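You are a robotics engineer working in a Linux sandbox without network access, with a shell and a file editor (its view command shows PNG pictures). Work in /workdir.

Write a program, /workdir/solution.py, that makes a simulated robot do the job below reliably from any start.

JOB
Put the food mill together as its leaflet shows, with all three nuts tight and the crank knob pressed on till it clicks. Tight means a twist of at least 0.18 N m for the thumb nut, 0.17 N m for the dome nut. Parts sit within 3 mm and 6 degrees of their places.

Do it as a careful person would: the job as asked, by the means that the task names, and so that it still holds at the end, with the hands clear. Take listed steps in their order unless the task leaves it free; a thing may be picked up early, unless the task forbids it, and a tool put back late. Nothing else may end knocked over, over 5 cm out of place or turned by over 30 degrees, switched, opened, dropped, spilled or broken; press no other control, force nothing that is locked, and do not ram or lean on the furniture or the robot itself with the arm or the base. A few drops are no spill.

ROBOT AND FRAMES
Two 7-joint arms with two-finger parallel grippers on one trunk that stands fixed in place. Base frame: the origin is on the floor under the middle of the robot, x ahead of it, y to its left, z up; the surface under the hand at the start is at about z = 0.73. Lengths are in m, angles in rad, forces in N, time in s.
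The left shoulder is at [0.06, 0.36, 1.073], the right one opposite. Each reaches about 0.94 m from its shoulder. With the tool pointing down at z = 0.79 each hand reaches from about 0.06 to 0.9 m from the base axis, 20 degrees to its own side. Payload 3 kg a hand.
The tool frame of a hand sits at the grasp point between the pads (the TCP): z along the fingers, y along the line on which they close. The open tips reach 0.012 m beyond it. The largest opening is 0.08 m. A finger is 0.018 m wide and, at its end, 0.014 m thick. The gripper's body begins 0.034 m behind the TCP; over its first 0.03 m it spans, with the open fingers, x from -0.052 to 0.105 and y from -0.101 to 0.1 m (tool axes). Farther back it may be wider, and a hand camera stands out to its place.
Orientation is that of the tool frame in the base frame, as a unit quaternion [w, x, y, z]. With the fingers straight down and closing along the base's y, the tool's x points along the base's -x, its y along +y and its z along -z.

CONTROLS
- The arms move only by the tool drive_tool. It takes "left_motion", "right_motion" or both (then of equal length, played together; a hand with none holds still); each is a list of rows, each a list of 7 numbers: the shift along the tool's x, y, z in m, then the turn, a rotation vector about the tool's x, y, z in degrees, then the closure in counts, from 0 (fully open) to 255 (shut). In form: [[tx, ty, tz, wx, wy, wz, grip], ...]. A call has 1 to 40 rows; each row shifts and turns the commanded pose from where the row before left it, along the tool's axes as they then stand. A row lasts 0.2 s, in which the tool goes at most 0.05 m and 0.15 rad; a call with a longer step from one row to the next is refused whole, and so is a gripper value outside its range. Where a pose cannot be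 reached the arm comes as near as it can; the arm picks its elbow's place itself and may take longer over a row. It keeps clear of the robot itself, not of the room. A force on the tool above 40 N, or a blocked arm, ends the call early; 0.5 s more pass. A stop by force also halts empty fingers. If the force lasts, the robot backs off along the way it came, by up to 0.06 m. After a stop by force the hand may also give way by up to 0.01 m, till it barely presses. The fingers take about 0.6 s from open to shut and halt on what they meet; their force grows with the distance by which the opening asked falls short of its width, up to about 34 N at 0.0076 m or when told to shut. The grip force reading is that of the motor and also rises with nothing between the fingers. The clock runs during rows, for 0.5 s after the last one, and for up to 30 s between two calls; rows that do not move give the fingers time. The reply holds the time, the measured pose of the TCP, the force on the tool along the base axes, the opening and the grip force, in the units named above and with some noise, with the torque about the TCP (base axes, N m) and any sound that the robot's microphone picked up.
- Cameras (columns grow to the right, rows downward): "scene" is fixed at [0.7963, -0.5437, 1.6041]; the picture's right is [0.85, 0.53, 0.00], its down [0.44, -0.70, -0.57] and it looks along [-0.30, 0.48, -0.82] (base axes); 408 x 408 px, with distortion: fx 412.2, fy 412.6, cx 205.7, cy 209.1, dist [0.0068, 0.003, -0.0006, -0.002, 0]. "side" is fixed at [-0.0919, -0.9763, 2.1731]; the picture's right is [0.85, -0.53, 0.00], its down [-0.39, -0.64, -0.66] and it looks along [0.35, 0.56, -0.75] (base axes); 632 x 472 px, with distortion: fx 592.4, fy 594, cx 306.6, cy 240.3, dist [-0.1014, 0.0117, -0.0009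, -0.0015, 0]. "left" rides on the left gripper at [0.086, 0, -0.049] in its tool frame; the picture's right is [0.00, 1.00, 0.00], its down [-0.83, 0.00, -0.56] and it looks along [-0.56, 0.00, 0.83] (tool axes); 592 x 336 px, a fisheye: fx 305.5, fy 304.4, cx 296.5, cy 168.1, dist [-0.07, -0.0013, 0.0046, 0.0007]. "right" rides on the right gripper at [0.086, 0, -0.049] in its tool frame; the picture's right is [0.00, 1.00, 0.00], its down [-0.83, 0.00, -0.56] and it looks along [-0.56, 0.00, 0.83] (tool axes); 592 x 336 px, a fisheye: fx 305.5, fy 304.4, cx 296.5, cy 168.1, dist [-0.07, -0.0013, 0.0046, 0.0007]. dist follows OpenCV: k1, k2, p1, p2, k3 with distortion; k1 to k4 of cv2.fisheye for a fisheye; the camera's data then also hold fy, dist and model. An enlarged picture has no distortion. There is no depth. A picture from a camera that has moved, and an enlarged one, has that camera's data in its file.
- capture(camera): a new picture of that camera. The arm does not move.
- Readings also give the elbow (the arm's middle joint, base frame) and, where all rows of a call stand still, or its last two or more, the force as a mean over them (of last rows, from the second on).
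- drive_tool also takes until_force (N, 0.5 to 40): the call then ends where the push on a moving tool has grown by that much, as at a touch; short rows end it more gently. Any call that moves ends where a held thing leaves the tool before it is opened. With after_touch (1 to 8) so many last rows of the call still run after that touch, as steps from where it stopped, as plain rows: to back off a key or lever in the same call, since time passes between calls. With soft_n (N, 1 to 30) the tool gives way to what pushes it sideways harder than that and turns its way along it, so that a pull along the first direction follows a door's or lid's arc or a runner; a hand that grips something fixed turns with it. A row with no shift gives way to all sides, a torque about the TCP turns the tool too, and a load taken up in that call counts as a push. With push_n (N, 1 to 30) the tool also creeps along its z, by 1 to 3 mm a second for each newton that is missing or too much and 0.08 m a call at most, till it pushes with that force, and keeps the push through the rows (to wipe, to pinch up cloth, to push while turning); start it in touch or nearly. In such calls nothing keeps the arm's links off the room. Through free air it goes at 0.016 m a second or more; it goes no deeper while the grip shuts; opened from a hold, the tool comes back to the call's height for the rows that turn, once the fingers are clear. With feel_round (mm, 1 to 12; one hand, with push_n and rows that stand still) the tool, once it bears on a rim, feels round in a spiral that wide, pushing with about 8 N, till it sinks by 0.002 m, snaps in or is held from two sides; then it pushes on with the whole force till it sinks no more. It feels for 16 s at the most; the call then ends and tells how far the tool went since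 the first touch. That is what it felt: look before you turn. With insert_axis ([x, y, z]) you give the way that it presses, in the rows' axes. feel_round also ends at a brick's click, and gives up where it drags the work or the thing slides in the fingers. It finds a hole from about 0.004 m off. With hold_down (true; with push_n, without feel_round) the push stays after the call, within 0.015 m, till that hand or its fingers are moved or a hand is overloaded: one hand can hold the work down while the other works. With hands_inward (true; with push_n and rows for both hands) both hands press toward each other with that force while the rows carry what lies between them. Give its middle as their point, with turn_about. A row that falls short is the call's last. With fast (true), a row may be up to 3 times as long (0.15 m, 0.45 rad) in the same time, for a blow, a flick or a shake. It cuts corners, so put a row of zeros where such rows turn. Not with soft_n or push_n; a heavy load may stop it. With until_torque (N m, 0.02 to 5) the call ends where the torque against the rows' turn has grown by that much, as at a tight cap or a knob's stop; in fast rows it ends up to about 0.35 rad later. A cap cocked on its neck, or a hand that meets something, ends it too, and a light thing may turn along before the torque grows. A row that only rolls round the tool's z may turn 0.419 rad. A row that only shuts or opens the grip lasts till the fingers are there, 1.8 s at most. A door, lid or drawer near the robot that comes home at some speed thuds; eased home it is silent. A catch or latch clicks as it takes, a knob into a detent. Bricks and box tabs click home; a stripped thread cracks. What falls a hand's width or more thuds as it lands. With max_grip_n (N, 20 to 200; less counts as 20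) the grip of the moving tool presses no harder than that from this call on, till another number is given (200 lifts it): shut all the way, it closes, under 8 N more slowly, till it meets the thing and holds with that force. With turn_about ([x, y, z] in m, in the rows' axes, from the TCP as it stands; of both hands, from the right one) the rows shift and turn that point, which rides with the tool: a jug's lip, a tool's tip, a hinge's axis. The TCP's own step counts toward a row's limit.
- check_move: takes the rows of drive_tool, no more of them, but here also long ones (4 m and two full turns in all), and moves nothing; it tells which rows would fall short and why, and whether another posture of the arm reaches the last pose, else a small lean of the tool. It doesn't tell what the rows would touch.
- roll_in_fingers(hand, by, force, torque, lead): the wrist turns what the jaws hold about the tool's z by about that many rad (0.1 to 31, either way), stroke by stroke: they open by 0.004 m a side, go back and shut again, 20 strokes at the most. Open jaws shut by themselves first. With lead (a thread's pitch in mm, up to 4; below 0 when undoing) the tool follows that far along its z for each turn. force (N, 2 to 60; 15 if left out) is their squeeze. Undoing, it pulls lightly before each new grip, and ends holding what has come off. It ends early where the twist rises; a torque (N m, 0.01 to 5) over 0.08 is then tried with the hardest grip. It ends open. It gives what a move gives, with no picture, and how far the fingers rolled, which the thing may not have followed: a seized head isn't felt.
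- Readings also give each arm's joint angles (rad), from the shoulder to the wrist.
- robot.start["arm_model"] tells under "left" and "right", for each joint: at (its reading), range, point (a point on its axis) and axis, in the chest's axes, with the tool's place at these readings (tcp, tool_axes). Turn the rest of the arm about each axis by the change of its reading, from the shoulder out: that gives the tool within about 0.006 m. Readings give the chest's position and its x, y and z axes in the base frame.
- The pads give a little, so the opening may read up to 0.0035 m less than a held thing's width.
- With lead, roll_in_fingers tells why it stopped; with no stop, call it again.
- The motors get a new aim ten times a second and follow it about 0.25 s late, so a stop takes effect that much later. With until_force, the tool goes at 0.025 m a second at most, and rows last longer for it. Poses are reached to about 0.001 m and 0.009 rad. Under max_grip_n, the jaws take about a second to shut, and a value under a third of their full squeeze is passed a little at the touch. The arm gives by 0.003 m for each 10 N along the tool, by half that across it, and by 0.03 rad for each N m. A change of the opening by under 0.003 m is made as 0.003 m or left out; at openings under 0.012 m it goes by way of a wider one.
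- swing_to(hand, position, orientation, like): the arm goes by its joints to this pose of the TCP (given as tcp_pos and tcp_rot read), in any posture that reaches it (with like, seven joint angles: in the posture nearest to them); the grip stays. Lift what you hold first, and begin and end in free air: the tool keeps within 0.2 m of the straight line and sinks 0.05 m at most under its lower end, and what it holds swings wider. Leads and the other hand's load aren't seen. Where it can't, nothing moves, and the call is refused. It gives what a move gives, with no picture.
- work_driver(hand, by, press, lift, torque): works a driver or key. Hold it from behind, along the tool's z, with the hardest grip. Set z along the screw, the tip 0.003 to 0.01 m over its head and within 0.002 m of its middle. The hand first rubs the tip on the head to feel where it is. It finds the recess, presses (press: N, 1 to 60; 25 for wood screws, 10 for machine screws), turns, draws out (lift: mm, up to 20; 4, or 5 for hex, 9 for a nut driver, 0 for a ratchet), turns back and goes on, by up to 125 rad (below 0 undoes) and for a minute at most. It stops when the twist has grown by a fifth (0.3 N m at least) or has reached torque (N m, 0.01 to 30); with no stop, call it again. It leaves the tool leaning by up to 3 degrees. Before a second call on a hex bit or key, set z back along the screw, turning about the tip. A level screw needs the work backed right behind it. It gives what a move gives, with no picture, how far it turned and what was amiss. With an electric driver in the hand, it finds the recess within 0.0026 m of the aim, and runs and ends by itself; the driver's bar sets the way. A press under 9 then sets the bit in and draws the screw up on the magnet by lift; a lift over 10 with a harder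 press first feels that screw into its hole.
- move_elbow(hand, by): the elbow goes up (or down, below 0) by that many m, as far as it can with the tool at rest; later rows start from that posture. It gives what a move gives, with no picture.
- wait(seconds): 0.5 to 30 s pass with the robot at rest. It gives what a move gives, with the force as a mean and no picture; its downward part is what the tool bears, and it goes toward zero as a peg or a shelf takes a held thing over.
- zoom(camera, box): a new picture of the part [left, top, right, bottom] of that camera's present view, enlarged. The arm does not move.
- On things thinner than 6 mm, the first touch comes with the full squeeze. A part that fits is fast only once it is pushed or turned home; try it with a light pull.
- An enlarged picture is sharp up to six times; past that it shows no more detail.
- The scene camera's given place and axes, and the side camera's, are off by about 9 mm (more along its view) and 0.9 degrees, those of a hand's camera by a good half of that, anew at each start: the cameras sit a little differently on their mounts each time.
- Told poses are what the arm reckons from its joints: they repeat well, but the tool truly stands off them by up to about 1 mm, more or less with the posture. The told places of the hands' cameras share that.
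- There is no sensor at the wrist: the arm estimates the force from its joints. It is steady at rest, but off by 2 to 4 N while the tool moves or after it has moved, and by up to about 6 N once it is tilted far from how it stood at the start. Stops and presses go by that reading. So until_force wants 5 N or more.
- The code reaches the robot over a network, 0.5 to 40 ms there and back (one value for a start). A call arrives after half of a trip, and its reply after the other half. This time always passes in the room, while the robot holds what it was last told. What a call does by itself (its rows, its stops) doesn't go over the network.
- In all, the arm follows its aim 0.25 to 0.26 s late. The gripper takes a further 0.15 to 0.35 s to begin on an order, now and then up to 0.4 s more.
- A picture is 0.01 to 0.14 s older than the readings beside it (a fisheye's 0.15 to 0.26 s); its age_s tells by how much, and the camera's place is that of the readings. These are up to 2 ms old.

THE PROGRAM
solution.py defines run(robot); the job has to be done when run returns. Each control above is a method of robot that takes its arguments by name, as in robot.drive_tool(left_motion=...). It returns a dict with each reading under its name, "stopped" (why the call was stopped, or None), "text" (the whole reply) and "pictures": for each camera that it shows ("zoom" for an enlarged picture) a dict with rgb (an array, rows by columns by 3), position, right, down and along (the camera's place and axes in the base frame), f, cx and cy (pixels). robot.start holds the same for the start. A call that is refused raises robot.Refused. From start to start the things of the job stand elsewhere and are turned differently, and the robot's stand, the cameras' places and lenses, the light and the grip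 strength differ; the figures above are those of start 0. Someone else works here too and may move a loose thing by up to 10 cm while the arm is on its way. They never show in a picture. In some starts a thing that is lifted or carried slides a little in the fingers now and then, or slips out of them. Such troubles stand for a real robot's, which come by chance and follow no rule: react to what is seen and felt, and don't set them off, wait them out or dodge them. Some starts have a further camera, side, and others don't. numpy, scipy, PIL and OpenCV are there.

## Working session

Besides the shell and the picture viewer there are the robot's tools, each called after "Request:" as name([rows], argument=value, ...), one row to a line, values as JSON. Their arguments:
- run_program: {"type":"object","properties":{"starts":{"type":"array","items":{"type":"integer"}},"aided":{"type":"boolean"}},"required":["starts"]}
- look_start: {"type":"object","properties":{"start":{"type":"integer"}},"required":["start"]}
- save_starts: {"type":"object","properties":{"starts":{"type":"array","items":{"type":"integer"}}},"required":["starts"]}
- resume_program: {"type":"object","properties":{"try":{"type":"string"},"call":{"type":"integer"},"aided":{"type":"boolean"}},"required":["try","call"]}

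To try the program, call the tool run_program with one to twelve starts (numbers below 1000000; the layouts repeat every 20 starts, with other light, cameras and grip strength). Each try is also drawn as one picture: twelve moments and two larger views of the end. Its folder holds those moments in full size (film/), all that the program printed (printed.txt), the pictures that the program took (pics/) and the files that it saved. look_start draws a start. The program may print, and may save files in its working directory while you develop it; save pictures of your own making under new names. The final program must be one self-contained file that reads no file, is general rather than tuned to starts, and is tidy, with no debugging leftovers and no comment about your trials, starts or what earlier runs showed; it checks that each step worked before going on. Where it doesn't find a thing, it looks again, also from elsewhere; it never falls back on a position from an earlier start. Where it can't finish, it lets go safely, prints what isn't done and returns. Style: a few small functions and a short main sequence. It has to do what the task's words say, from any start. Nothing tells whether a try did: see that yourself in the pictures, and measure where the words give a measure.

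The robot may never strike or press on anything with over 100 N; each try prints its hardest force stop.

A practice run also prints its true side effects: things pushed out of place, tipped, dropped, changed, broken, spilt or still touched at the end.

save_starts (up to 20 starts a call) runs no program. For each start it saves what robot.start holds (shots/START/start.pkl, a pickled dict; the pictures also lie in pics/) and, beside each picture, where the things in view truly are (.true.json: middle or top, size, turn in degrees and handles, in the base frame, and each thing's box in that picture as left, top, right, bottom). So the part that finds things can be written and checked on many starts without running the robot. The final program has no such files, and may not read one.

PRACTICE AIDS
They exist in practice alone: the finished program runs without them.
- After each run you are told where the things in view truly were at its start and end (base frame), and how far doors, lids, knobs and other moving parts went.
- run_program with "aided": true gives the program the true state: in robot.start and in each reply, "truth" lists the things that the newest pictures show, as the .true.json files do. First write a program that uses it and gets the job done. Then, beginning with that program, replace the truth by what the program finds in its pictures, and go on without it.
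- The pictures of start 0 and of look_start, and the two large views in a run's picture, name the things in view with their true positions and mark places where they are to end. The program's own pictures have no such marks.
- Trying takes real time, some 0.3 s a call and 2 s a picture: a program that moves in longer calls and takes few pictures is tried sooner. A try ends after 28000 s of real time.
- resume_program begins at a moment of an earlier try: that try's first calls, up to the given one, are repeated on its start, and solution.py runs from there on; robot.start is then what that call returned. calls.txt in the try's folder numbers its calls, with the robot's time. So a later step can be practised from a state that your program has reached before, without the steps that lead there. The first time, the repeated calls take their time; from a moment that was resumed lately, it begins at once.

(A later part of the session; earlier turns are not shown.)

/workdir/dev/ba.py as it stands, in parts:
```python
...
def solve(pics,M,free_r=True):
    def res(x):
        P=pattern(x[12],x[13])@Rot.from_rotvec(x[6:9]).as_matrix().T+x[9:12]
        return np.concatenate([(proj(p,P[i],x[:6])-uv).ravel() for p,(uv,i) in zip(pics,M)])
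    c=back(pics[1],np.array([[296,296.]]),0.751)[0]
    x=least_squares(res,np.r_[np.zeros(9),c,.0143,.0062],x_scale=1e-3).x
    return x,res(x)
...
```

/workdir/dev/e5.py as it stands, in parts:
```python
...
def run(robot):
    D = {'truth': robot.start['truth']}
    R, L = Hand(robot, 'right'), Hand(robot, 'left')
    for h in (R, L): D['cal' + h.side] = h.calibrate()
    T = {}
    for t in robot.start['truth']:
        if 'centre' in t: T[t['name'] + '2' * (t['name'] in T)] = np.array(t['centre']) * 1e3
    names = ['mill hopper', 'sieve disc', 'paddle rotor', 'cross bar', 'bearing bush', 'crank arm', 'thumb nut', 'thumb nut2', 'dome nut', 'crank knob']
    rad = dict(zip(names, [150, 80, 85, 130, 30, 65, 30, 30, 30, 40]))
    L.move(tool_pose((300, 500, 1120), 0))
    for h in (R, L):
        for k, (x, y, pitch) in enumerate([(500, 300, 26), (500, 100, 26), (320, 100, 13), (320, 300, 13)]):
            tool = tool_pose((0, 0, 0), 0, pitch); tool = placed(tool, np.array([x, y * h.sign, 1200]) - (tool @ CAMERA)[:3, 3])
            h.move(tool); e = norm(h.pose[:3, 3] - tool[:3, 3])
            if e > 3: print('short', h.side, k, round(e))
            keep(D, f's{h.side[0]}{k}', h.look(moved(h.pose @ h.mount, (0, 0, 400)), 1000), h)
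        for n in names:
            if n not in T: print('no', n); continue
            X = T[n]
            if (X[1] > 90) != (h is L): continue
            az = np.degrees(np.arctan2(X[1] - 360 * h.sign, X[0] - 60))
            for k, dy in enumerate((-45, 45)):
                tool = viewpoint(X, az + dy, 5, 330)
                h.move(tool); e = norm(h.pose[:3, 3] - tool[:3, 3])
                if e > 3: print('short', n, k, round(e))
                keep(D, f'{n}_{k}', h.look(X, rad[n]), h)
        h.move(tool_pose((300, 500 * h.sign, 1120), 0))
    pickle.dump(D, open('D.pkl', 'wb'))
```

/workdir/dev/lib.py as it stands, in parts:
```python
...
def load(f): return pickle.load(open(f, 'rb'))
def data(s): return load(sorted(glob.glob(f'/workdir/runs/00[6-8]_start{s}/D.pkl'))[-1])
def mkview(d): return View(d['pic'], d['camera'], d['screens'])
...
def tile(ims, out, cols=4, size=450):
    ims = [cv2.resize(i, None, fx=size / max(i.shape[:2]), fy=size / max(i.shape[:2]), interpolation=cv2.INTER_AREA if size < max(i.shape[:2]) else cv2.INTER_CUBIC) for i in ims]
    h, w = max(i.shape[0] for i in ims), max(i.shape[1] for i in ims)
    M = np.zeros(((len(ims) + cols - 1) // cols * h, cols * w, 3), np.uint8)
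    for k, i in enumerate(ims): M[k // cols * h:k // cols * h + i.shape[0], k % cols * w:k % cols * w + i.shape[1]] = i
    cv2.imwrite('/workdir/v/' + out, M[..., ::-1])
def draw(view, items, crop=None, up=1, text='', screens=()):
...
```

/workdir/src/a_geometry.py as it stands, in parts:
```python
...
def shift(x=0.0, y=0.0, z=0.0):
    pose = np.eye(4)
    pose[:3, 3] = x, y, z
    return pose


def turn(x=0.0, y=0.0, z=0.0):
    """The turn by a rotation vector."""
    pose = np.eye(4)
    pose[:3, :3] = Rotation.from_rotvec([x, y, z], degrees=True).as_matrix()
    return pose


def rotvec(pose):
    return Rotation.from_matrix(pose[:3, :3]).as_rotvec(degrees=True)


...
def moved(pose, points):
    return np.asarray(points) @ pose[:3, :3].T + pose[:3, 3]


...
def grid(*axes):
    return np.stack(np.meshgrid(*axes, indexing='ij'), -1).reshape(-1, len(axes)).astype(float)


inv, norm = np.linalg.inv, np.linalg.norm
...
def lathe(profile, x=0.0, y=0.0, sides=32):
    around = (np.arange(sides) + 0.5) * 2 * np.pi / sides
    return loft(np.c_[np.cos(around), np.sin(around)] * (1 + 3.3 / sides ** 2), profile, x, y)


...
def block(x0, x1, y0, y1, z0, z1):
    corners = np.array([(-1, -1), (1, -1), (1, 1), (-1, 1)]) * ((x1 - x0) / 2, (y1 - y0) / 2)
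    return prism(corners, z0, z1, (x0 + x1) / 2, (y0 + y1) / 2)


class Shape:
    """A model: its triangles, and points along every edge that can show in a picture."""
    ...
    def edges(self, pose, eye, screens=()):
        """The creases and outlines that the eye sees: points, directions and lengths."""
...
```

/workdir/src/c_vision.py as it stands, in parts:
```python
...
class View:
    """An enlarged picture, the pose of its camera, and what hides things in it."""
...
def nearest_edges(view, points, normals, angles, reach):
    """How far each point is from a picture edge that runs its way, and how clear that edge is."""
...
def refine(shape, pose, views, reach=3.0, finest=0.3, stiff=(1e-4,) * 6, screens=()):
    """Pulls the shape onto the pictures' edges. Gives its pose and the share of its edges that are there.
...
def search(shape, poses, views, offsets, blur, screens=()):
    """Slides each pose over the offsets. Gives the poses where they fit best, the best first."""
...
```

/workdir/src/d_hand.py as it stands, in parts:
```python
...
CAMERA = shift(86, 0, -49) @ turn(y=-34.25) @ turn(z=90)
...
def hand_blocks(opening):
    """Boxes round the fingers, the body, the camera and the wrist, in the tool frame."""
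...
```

View /workdir/v/a.png

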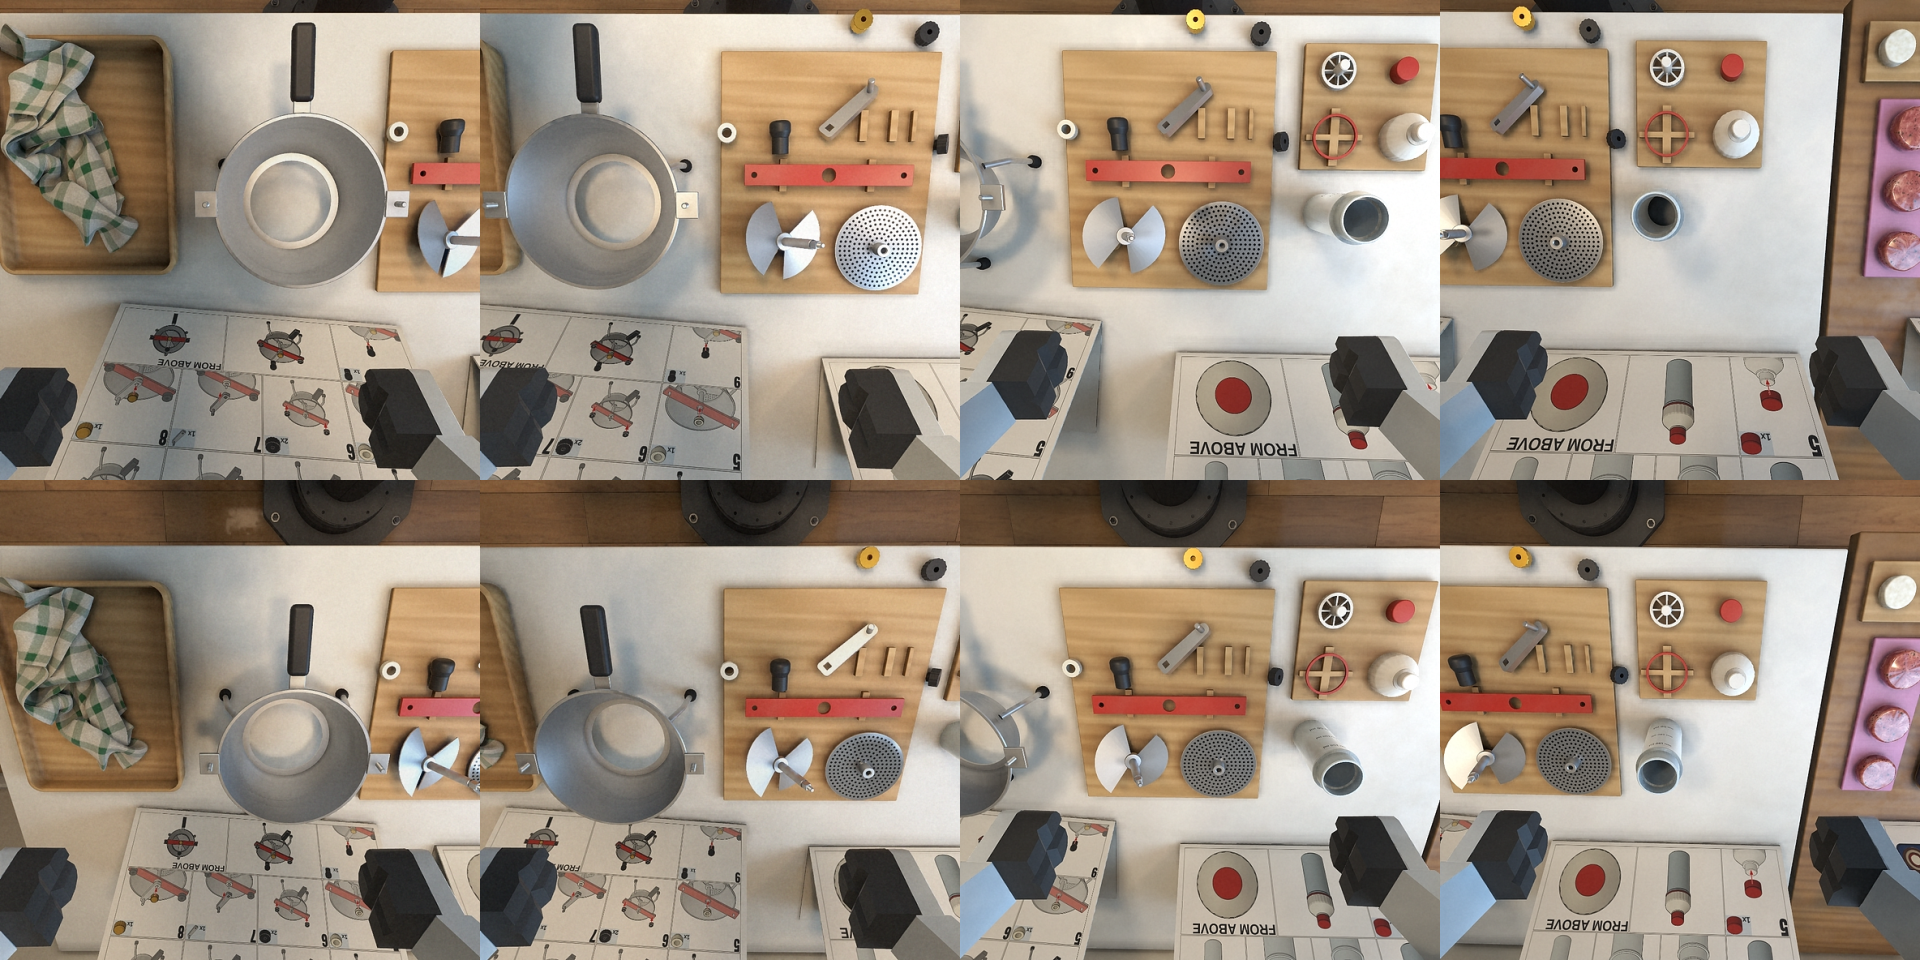

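```bash
cd /workdir/dev; cat > dims.py <<'E'
from lib import *
D0,D10=data(0),data(10)
def old(name):
    p=load(f'/workdir/runs/003_start0/{name}.pkl'); side='r' if name[:3] in('hop','stu') else 'l'
    u,_,v=np.linalg.svd(np.transpose([p['right'],p['down'],p['along']])); tool=shift(*p['tcp'][0]*1e3); tool[:3,:3]=u@v@CAMERA[:3,:3].T
    fingers=[block(*b+np.tile((-.6,.6),3)) for b in hand_blocks(80)[:7]]
    return View(p,tool@D0[f's{side}0']['mount'],[moved(tool,np.concatenate(fingers))])
def fitdims(build,P,inst,reaches=(3,2,1.5,1,.7,.5,.4,.3,.3),fixed=(),sig=3.,stiff=None):
    """inst: list of [pose, views]"""
    P=dict(P); P0=dict(P); names=[k for k in P if k not in fixed]
    for reach in reaches:
        S=build(**P); dP=[]
        for k in names:
            for e in (1e-2,-1e-2,1e-3,-1e-3):
                S2=build(**{**P,k:P[k]+e})
                if len(S2.points)==len(S.points) and abs(S2.points-S.points).max()<.2: dP.append((S2.points-S.points)/e); break
            else: dP.append(S.points*0)
        dP=np.array(dP); tree=cKDTree(S.points); A=[];b=[];w=[]; n=len(names)
        for i,(pose,views) in enumerate(inst):
            for v in views:
                pts,nr,an,wt=v.edges(S,pose)
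                if not len(pts): continue
                off,span,clear=nearest_edges(v,pts,nr,an,reach); loc=moved(inv(pose),pts); idx=tree.query(loc)[1]; nl=nr@pose[:3,:3]
                J=np.zeros((len(pts),n+6*len(inst))); J[:,:n]=np.einsum('kij,ij->ik',dP[:,idx],nl); J[:,n+6*i:n+6*i+6]=np.c_[nl,np.cross(loc/S.radius,nl)]
                A.append(J); b.append(off*span); w.append(np.c_[clear*wt*(reach/span)**2,np.full(len(pts),span)])
        A,b,w=map(np.concatenate,(A,b,w)); x=np.zeros(A.shape[1]); pr=np.r_[np.full(n,.1/sig**2),np.tile(stiff if stiff is not None else [.01]*6,len(inst))]; back=np.r_[[P0[k]-P[k] for k in names],np.zeros(6*len(inst))]
        for _ in range(5):
            ww=w[:,0]/(1+(3*(b-A@x)/w[:,1])**2); H=A.T*ww@A+np.diag(pr); x=np.linalg.solve(H,A.T*ww@b+pr*back)
        for k,d in zip(names,x): P[k]+=d
        for i,it in enumerate(inst): s=x[n+6*i:n+6*i+6]; it[0]=it[0]@shift(*s[:3])@turn(*np.degrees(s[3:]/S.radius))
    sd=np.sqrt(np.diag(np.linalg.inv(H)))*.3
    print(', '.join(f'{k}={P[k]:.2f}(±{s:.2f})' for k,s in zip(names,sd)),'| med',np.median(abs(b[w[:,0]>0])).round(3))
    for pose,views in inst: print('  pose',pose[:3,3],rotvec(pose),'share',round(refine(build(**P),pose,views,.4,.4)[1],2))
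    return P
def show(S,inst,out='a.png',cols=4,size=480,crop=1.25):
    tile([draw(v,[(S,p)],crop,2) for p,vs in inst for v in vs if len(v.edges(S,p)[0])>5],out,cols,size)
E
cat > m1.py <<'E'
from dims import *
def hopper(ro,ri,zr,lo,li,zl,lw,ly0,ly1,zg,sy,zs,sr,tr,hx0,hx1,hw,hz):
    return Shape(lathe([(li,zl-3),(li,zl),(lo,zl),(ri,zr),(ro,zr),(lo+2.5,zl-3),(li,zl-3)],sides=64),
      *[block(-lw,lw,*sorted((s*ly0,s*ly1)),zg-4,zg) for s in (-1,1)],
      *[lathe([(sr,zg),(sr,zs-1.2),(tr,zs),(0,zs)],0,s*sy,16) for s in (-1,1)], block(hx0,hx1,-hw,hw,hz-14,hz),spacing=1.5)
P=dict(ro=89.5,ri=87,zr=121,lo=61,li=52,zl=60,lw=14,ly0=88,ly1=113,zg=123,sy=100,zs=139,sr=3,tr=2,hx0=-182,hx1=-100,hw=11,hz=120)
V0=[old(f'hop{k}') for k in range(5)]+[mkview(D0[f'mill hopper_{k}']) for k in (0,1)]
inst=[[shift(611,-252,730)@turn(z=-1),V0],[shift(507,-231,730),[mkview(D10[f'mill hopper_{k}']) for k in (0,1)]]]
P=fitdims(hopper,P,inst,(8,6,5,4,3,2,1.5,1,1),stiff=[.01,.01,1e6,1e6,1e6,.01],sig=5)
show(hopper(**P),inst,cols=3,size=620,crop=None)
E
python3 m1.py
```

```text
ro=89.97(±0.01), ri=89.97(±0.01), zr=120.79(±0.02), lo=59.61(±0.01), li=51.07(±0.01), zl=53.26(±0.02), lw=12.96(±0.02), ly0=88.78(±0.03), ly1=111.71(±0.04), zg=124.69(±0.03), sy=99.45(±0.04), zs=141.91(±0.11), sr=2.62(±0.03), tr=1.94(±0.08), hx0=-192.00(±0.11), hx1=-104.53(±0.05), hw=10.14(±0.02), hz=117.17(±0.04) | med 0.491
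  pose [ 616.03 -254.01  730.  ] [-0.   -0.   -1.32] share 0.59
  pose [ 511.14 -232.1   730.  ] [-0.   -0.   -0.59] share 0.66
```

View /workdir/v/a.png

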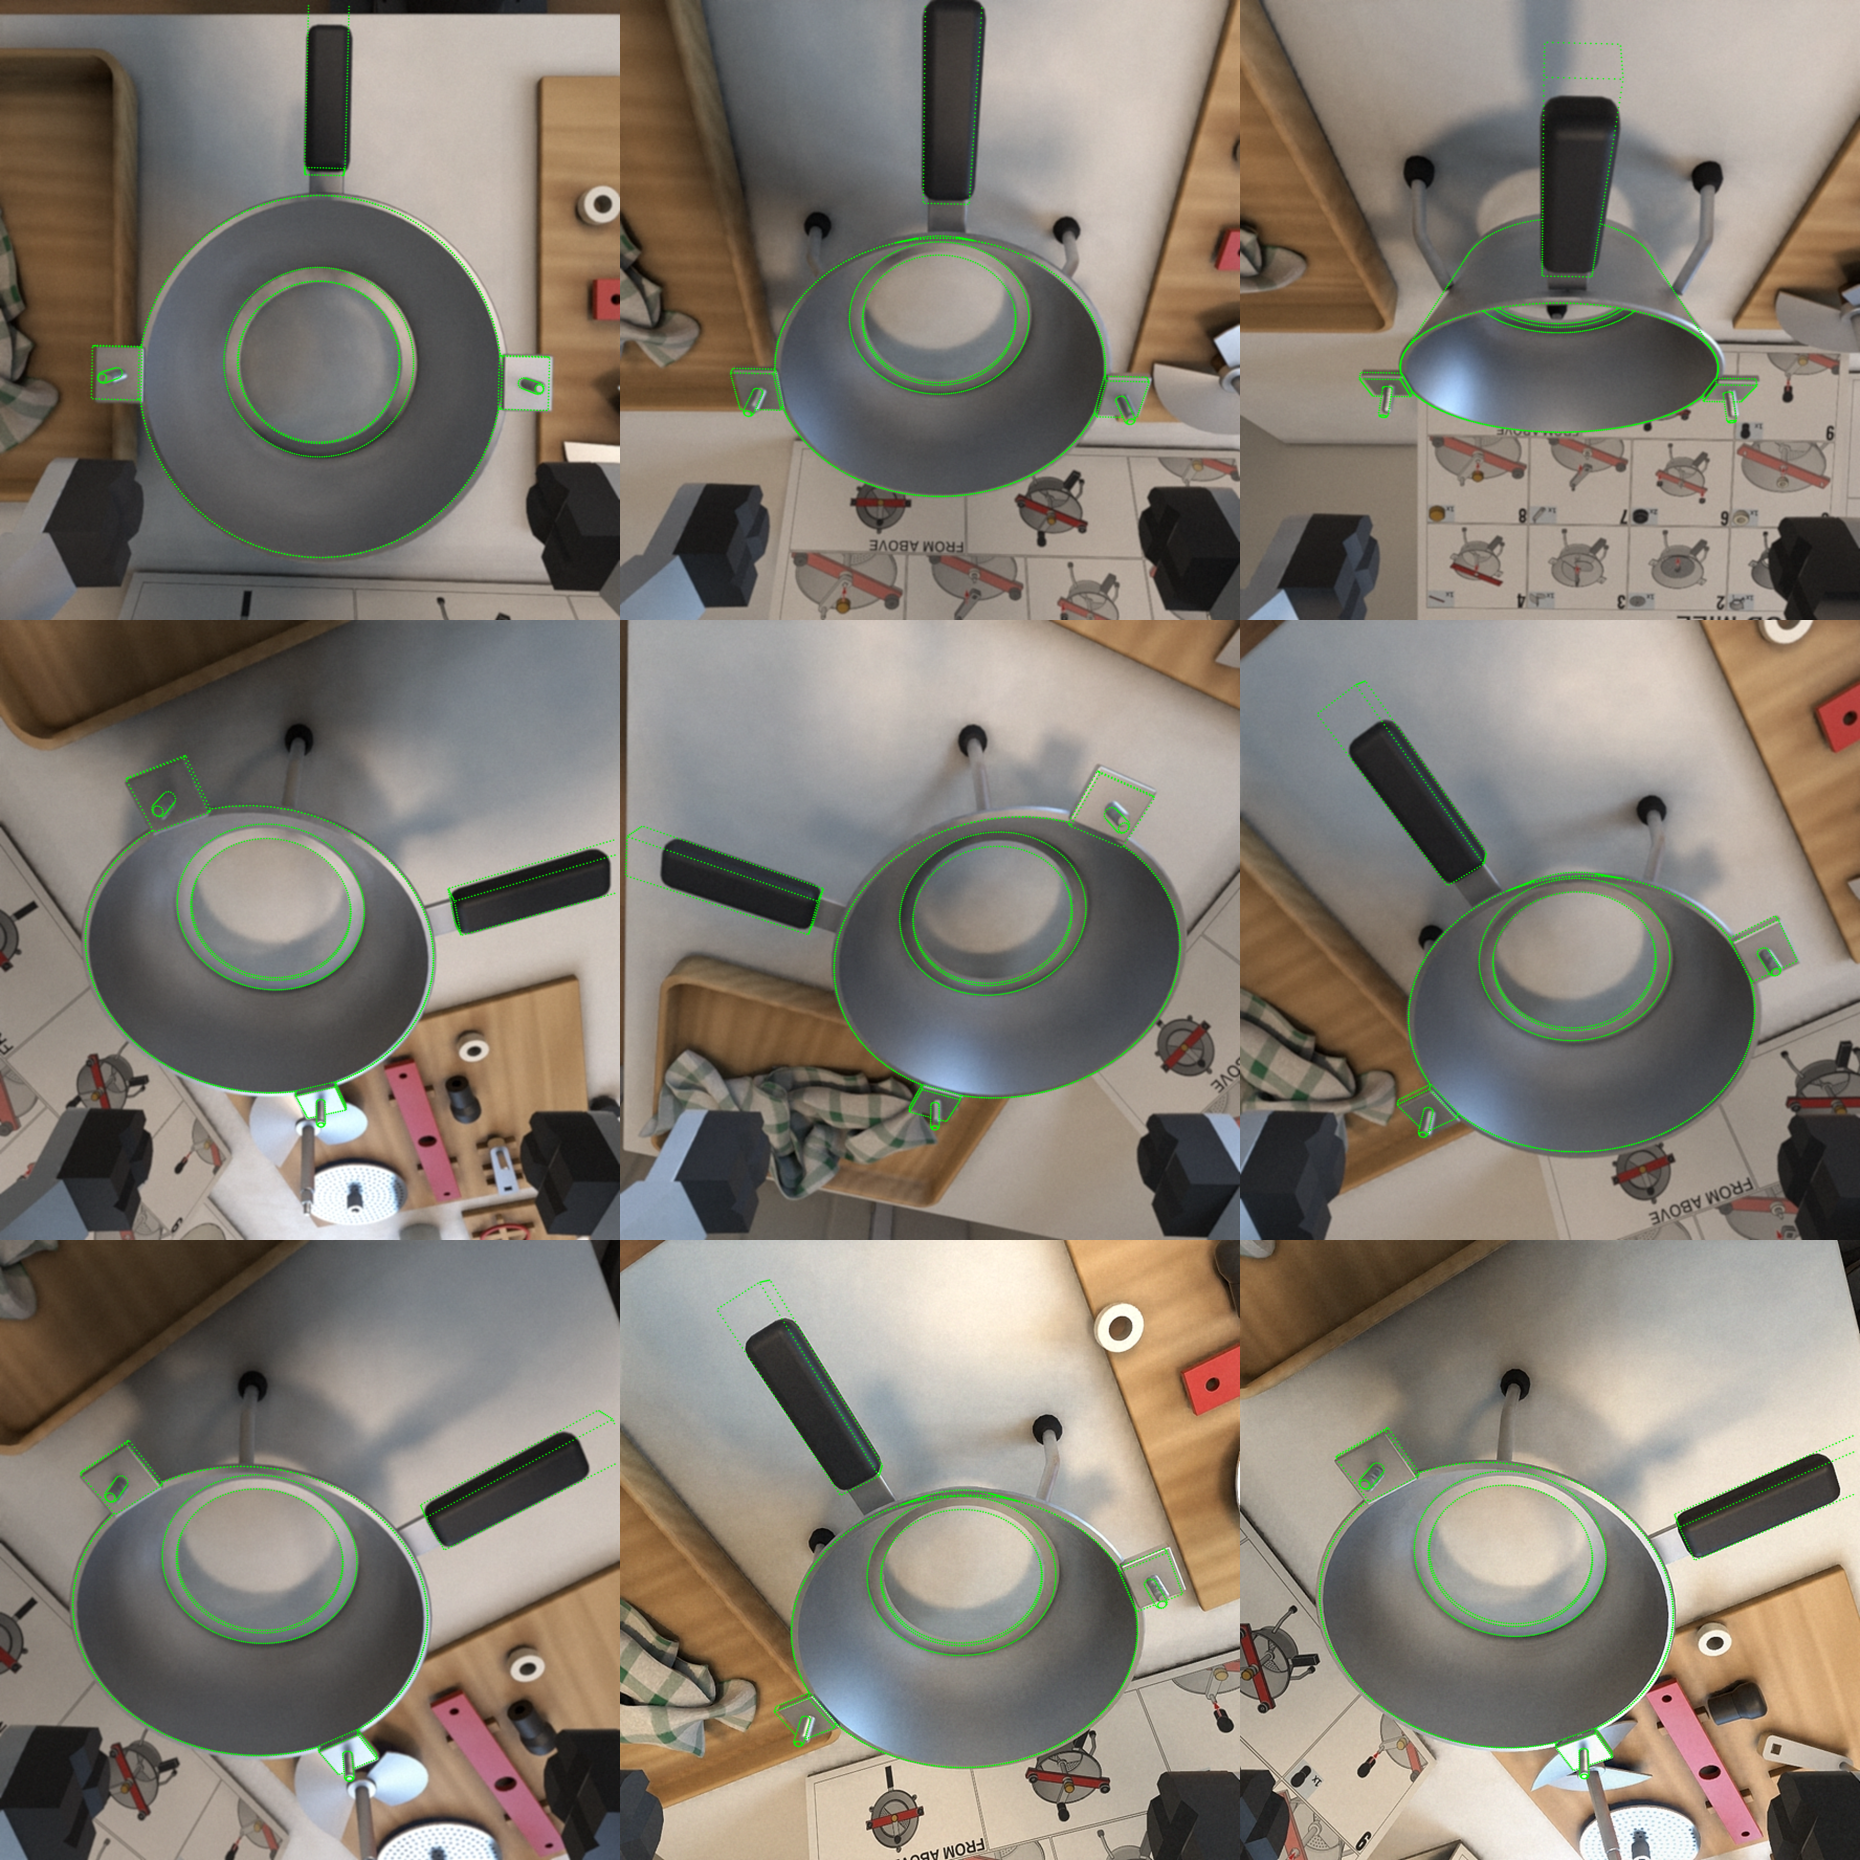

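```bash
cd /workdir/dev; cat > m2.py <<'E'
from dims import *
def vs(D,n): return [mkview(D[f'{n}_{k}']) for k in (0,1)]
def start(S,pose,V,r=6,blur=1.):
    st=np.arange(-r,r+.1,1.5); return search(S,[pose],V,grid(st,st,st),blur)[0]
ALL=[]
def go(build,P,inst,**kw):
    print(build.__name__); S=build(**P)
    for it in inst: it[0]=start(S,it[0],it[1])
    P=fitdims(build,P,inst,kw.pop('reaches',(2,1.5,1,.7,.5,.4,.3,.3)),**kw); S=build(**P)
    ALL.extend(draw(v,[(S,p)],1.2,2) for p,V in inst[:1] for v in V)
def bar(l,w,t,hy,hr,cr):
    return Shape(block(-w,w,-l,l,-t,0),*[lathe([(r,-t),(r,0)],0,y) for r,y in((hr,-hy),(hr,hy),(cr,0))],spacing=2)
go(bar,dict(l=113,w=14,t=6,hy=100,hr=3.6,cr=9),[[shift(575,50,754),[old('cross_bar0'),old('cross_bar1')]+vs(D0,'cross bar')],[shift(475,50,754),vs(D10,'cross bar')]])
def disc(r,t,hr,hz,cr,br,cz):
    return Shape(lathe([(0,-t),(r,-t),(r,0),(0,0)],sides=64),lathe([(hr,0),(hr,hz),(cr,hz),(br,hz-cz),(br,2),(0,2)]),spacing=2)
go(disc,dict(r=60,t=3,hr=9,hz=16,cr=5,br=3.6,cz=1.5),[[shift(675,125,751),[old('sieve_disc0'),old('hub1'),old('hub0'),old('sieve_disc1')]+vs(D0,'sieve disc')],[shift(575,125,751),vs(D10,'sieve disc')]])
def bush(r,t,br,sr,h):
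    return Shape(lathe([(br,0),(r,0),(r,-t),(sr,-t),(sr,-h),(br,-h),(br,0)]),spacing=2)
go(bush,dict(r=12.25,t=9,br=6.3,sr=8.8,h=15),[[shift(510,-60,755),[old('bearing_bush0'),old('bearing_bush1')]+vs(D0,'bearing bush')],[shift(421,-87,755),vs(D10,'bearing bush')]])
def nut(r,h,br):
    return Shape(lathe([(br,0),(r,0),(r,-h),(br,-h),(br,0)]),spacing=2)
go(nut,dict(r=12.4,h=15,br=3),[[shift(399,82,745),[old('thumb_nut20'),old('thumb_nut21')]+vs(D0,'thumb nut2')],[shift(294,172,745),vs(D10,'thumb nut')]])
def dome(r,t,d0,d1,z1,d2,z2,h,br):
    return Shape(lathe([(br,-5),(br,-t),(r,-t),(r,0),(d0,0),(d1,z1),(d2,z2),(0,h)]),spacing=2)
go(dome,dict(r=12,t=11,d0=10,d1=8.5,z1=3,d2=5,z2=5.2,h=6,br=3),[[shift(464,161,751),[old('dome_nut0'),old('dome_nut1')]+vs(D0,'dome nut')],[shift(280,86,736)@turn(x=180),vs(D10,'dome nut')]])
def knob(s0,s1,z1,r2,z2,r3,z3,r4,z4,r5,h,br):
    return Shape(lathe([(0,0),(br,0),(br,-20),(s0,-20),(s1,z1),(r2,z2),(r3,z3),(r4,z4),(r5,h),(0,h)]),spacing=2)
go(knob,dict(s0=10,s1=10.5,z1=0,r2=13.7,z2=8,r3=14,z3=16,r4=12.5,z4=20,r5=9,h=22,br=4),[[shift(531,0,753)@turn(x=-84),[old('crank_knob0'),old('crank_knob1')]+vs(D0,'crank knob')]],reaches=(3,3,2,1.5,1,.7,.5,.4,.3,.3))
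tile(ALL,'a.png',6,320)
E
python3 m2.py
```

```text
bar
l=112.44(±0.11), w=13.62(±0.04), t=5.71(±0.14), hy=99.83(±0.17), hr=3.75(±0.11), cr=9.47(±0.10) | med 0.221
  pose [575.73  50.73 752.76] [-0.38 -1.56 -0.18] share 0.91
  pose [474.78  50.78 754.49] [-0.62 -1.46 -0.26] share 0.99
disc
r=59.80(±0.02), t=-0.00(±0.05), hr=8.73(±0.03), hz=15.87(±0.09), cr=4.78(±0.05), br=3.48(±0.05), cz=1.17(±0.15) | med 0.134
  pose [675.03 124.96 751.02] [ 0.03 -0.13 -0.25] share 0.86
  pose [574.86 124.75 751.86] [ 0.1   0.52 -0.05] share 0.97
bush
r=12.26(±0.03), t=8.96(±0.12), br=6.40(±0.04), sr=9.14(±0.27), h=13.55(±0.30) | med 0.109
  pose [510.11 -59.99 754.75] [0.1  0.91 2.13] share 0.61
  pose [420.03 -86.98 755.08] [-1.81  0.71 14.83] share 0.62
nut
r=12.76(±0.03), h=13.21(±0.14), br=3.25(±0.06) | med 0.128
  pose [399.58  83.04 744.67] [-4.37  3.12 -1.4 ] share 0.49
  pose [294.23 171.61 745.45] [ 1.16 -1.37 -2.06] share 0.66
dome
r=11.92(±0.03), t=11.20(±0.13), d0=11.77(±0.04), d1=9.66(±0.73), z1=3.33(±0.71), d2=5.00(±2.85), z2=5.20(±2.85), h=6.00(±2.85), br=3.28(±0.10) | med 0.112
  pose [464.25 160.96 750.26] [-0.1   2.35 -2.91] share 0.73
  pose [279.72  85.44 736.69] [176.93 -30.5   -0.76] share 0.64
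knob
s0=10.94(±0.08), s1=10.73(±0.08), z1=0.29(±0.41), r2=13.92(±0.11), z2=7.87(±0.41), r3=13.86(±0.11), z3=17.88(±0.10), r4=11.89(±1.09), z4=19.96(±1.01), r5=9.78(±0.26), h=21.36(±0.08), br=4.39(±0.29) | med 0.116
  pose [531.65  -0.05 753.51] [-61.53 -68.13 -71.91] share 0.62
```

View /workdir/v/a.png

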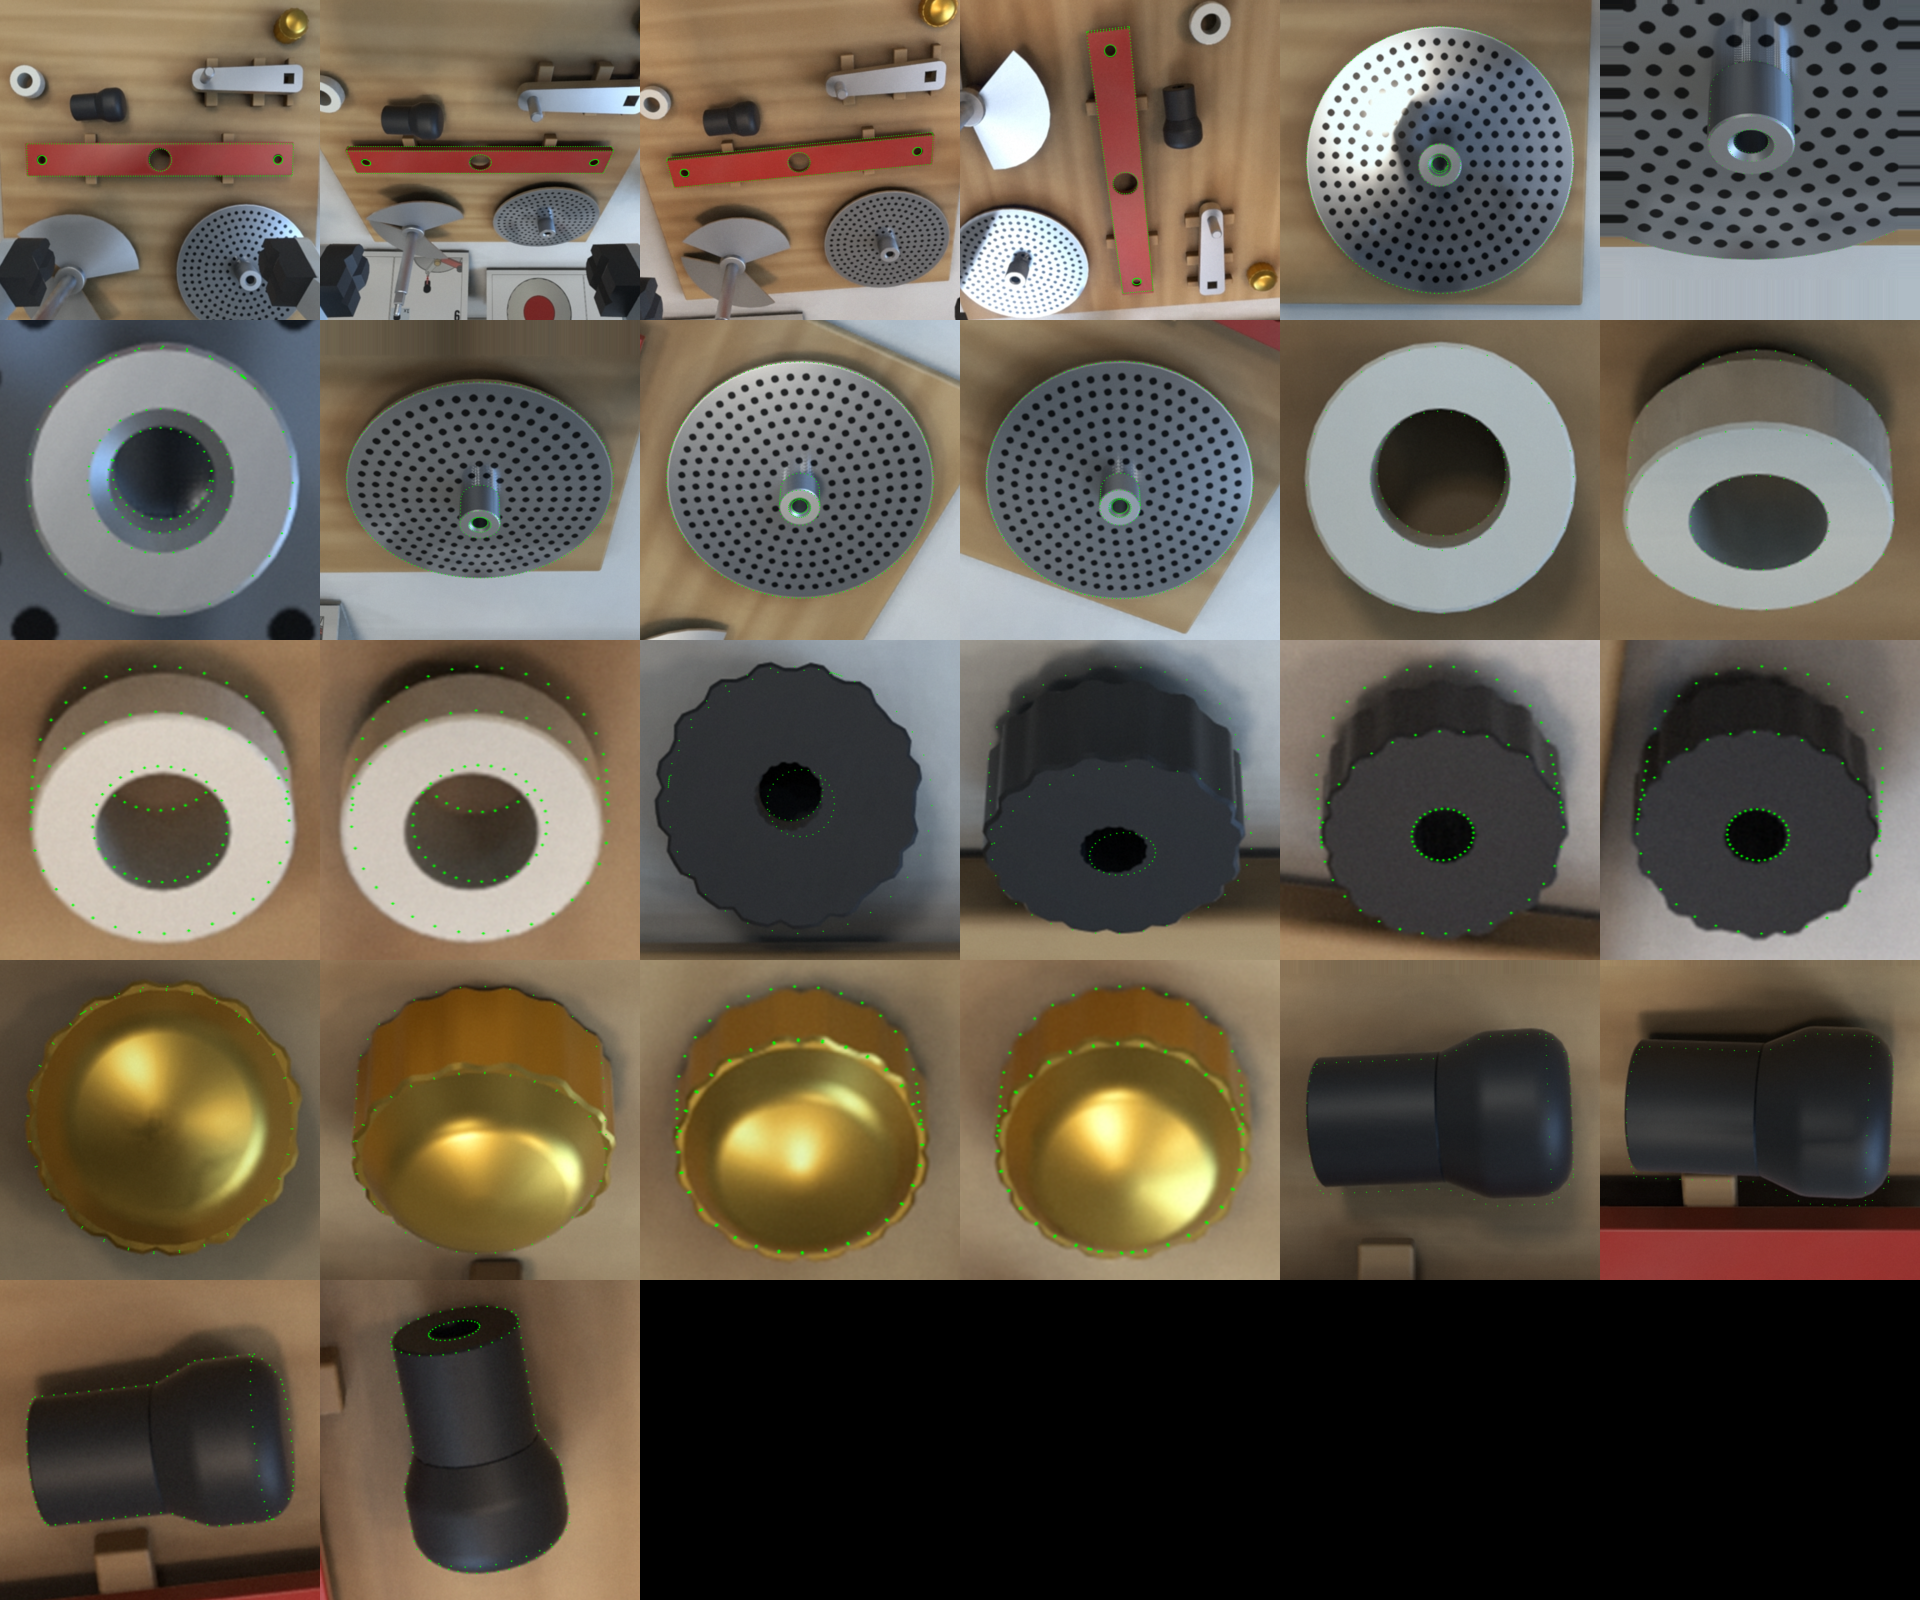

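```bash
cd /workdir; sed -i 's/\[(500, 300, 26), (500, 100, 26), (320, 100, 13), (320, 300, 13)\]/[(480, 300, 29), (480, 100, 29), (320, 100, 19), (320, 300, 19)]/' dev/e5.py; cat src/a_geometry.py src/c_vision.py src/d_hand.py dev/e5.py > solution.py
```

```text
(no output)
```

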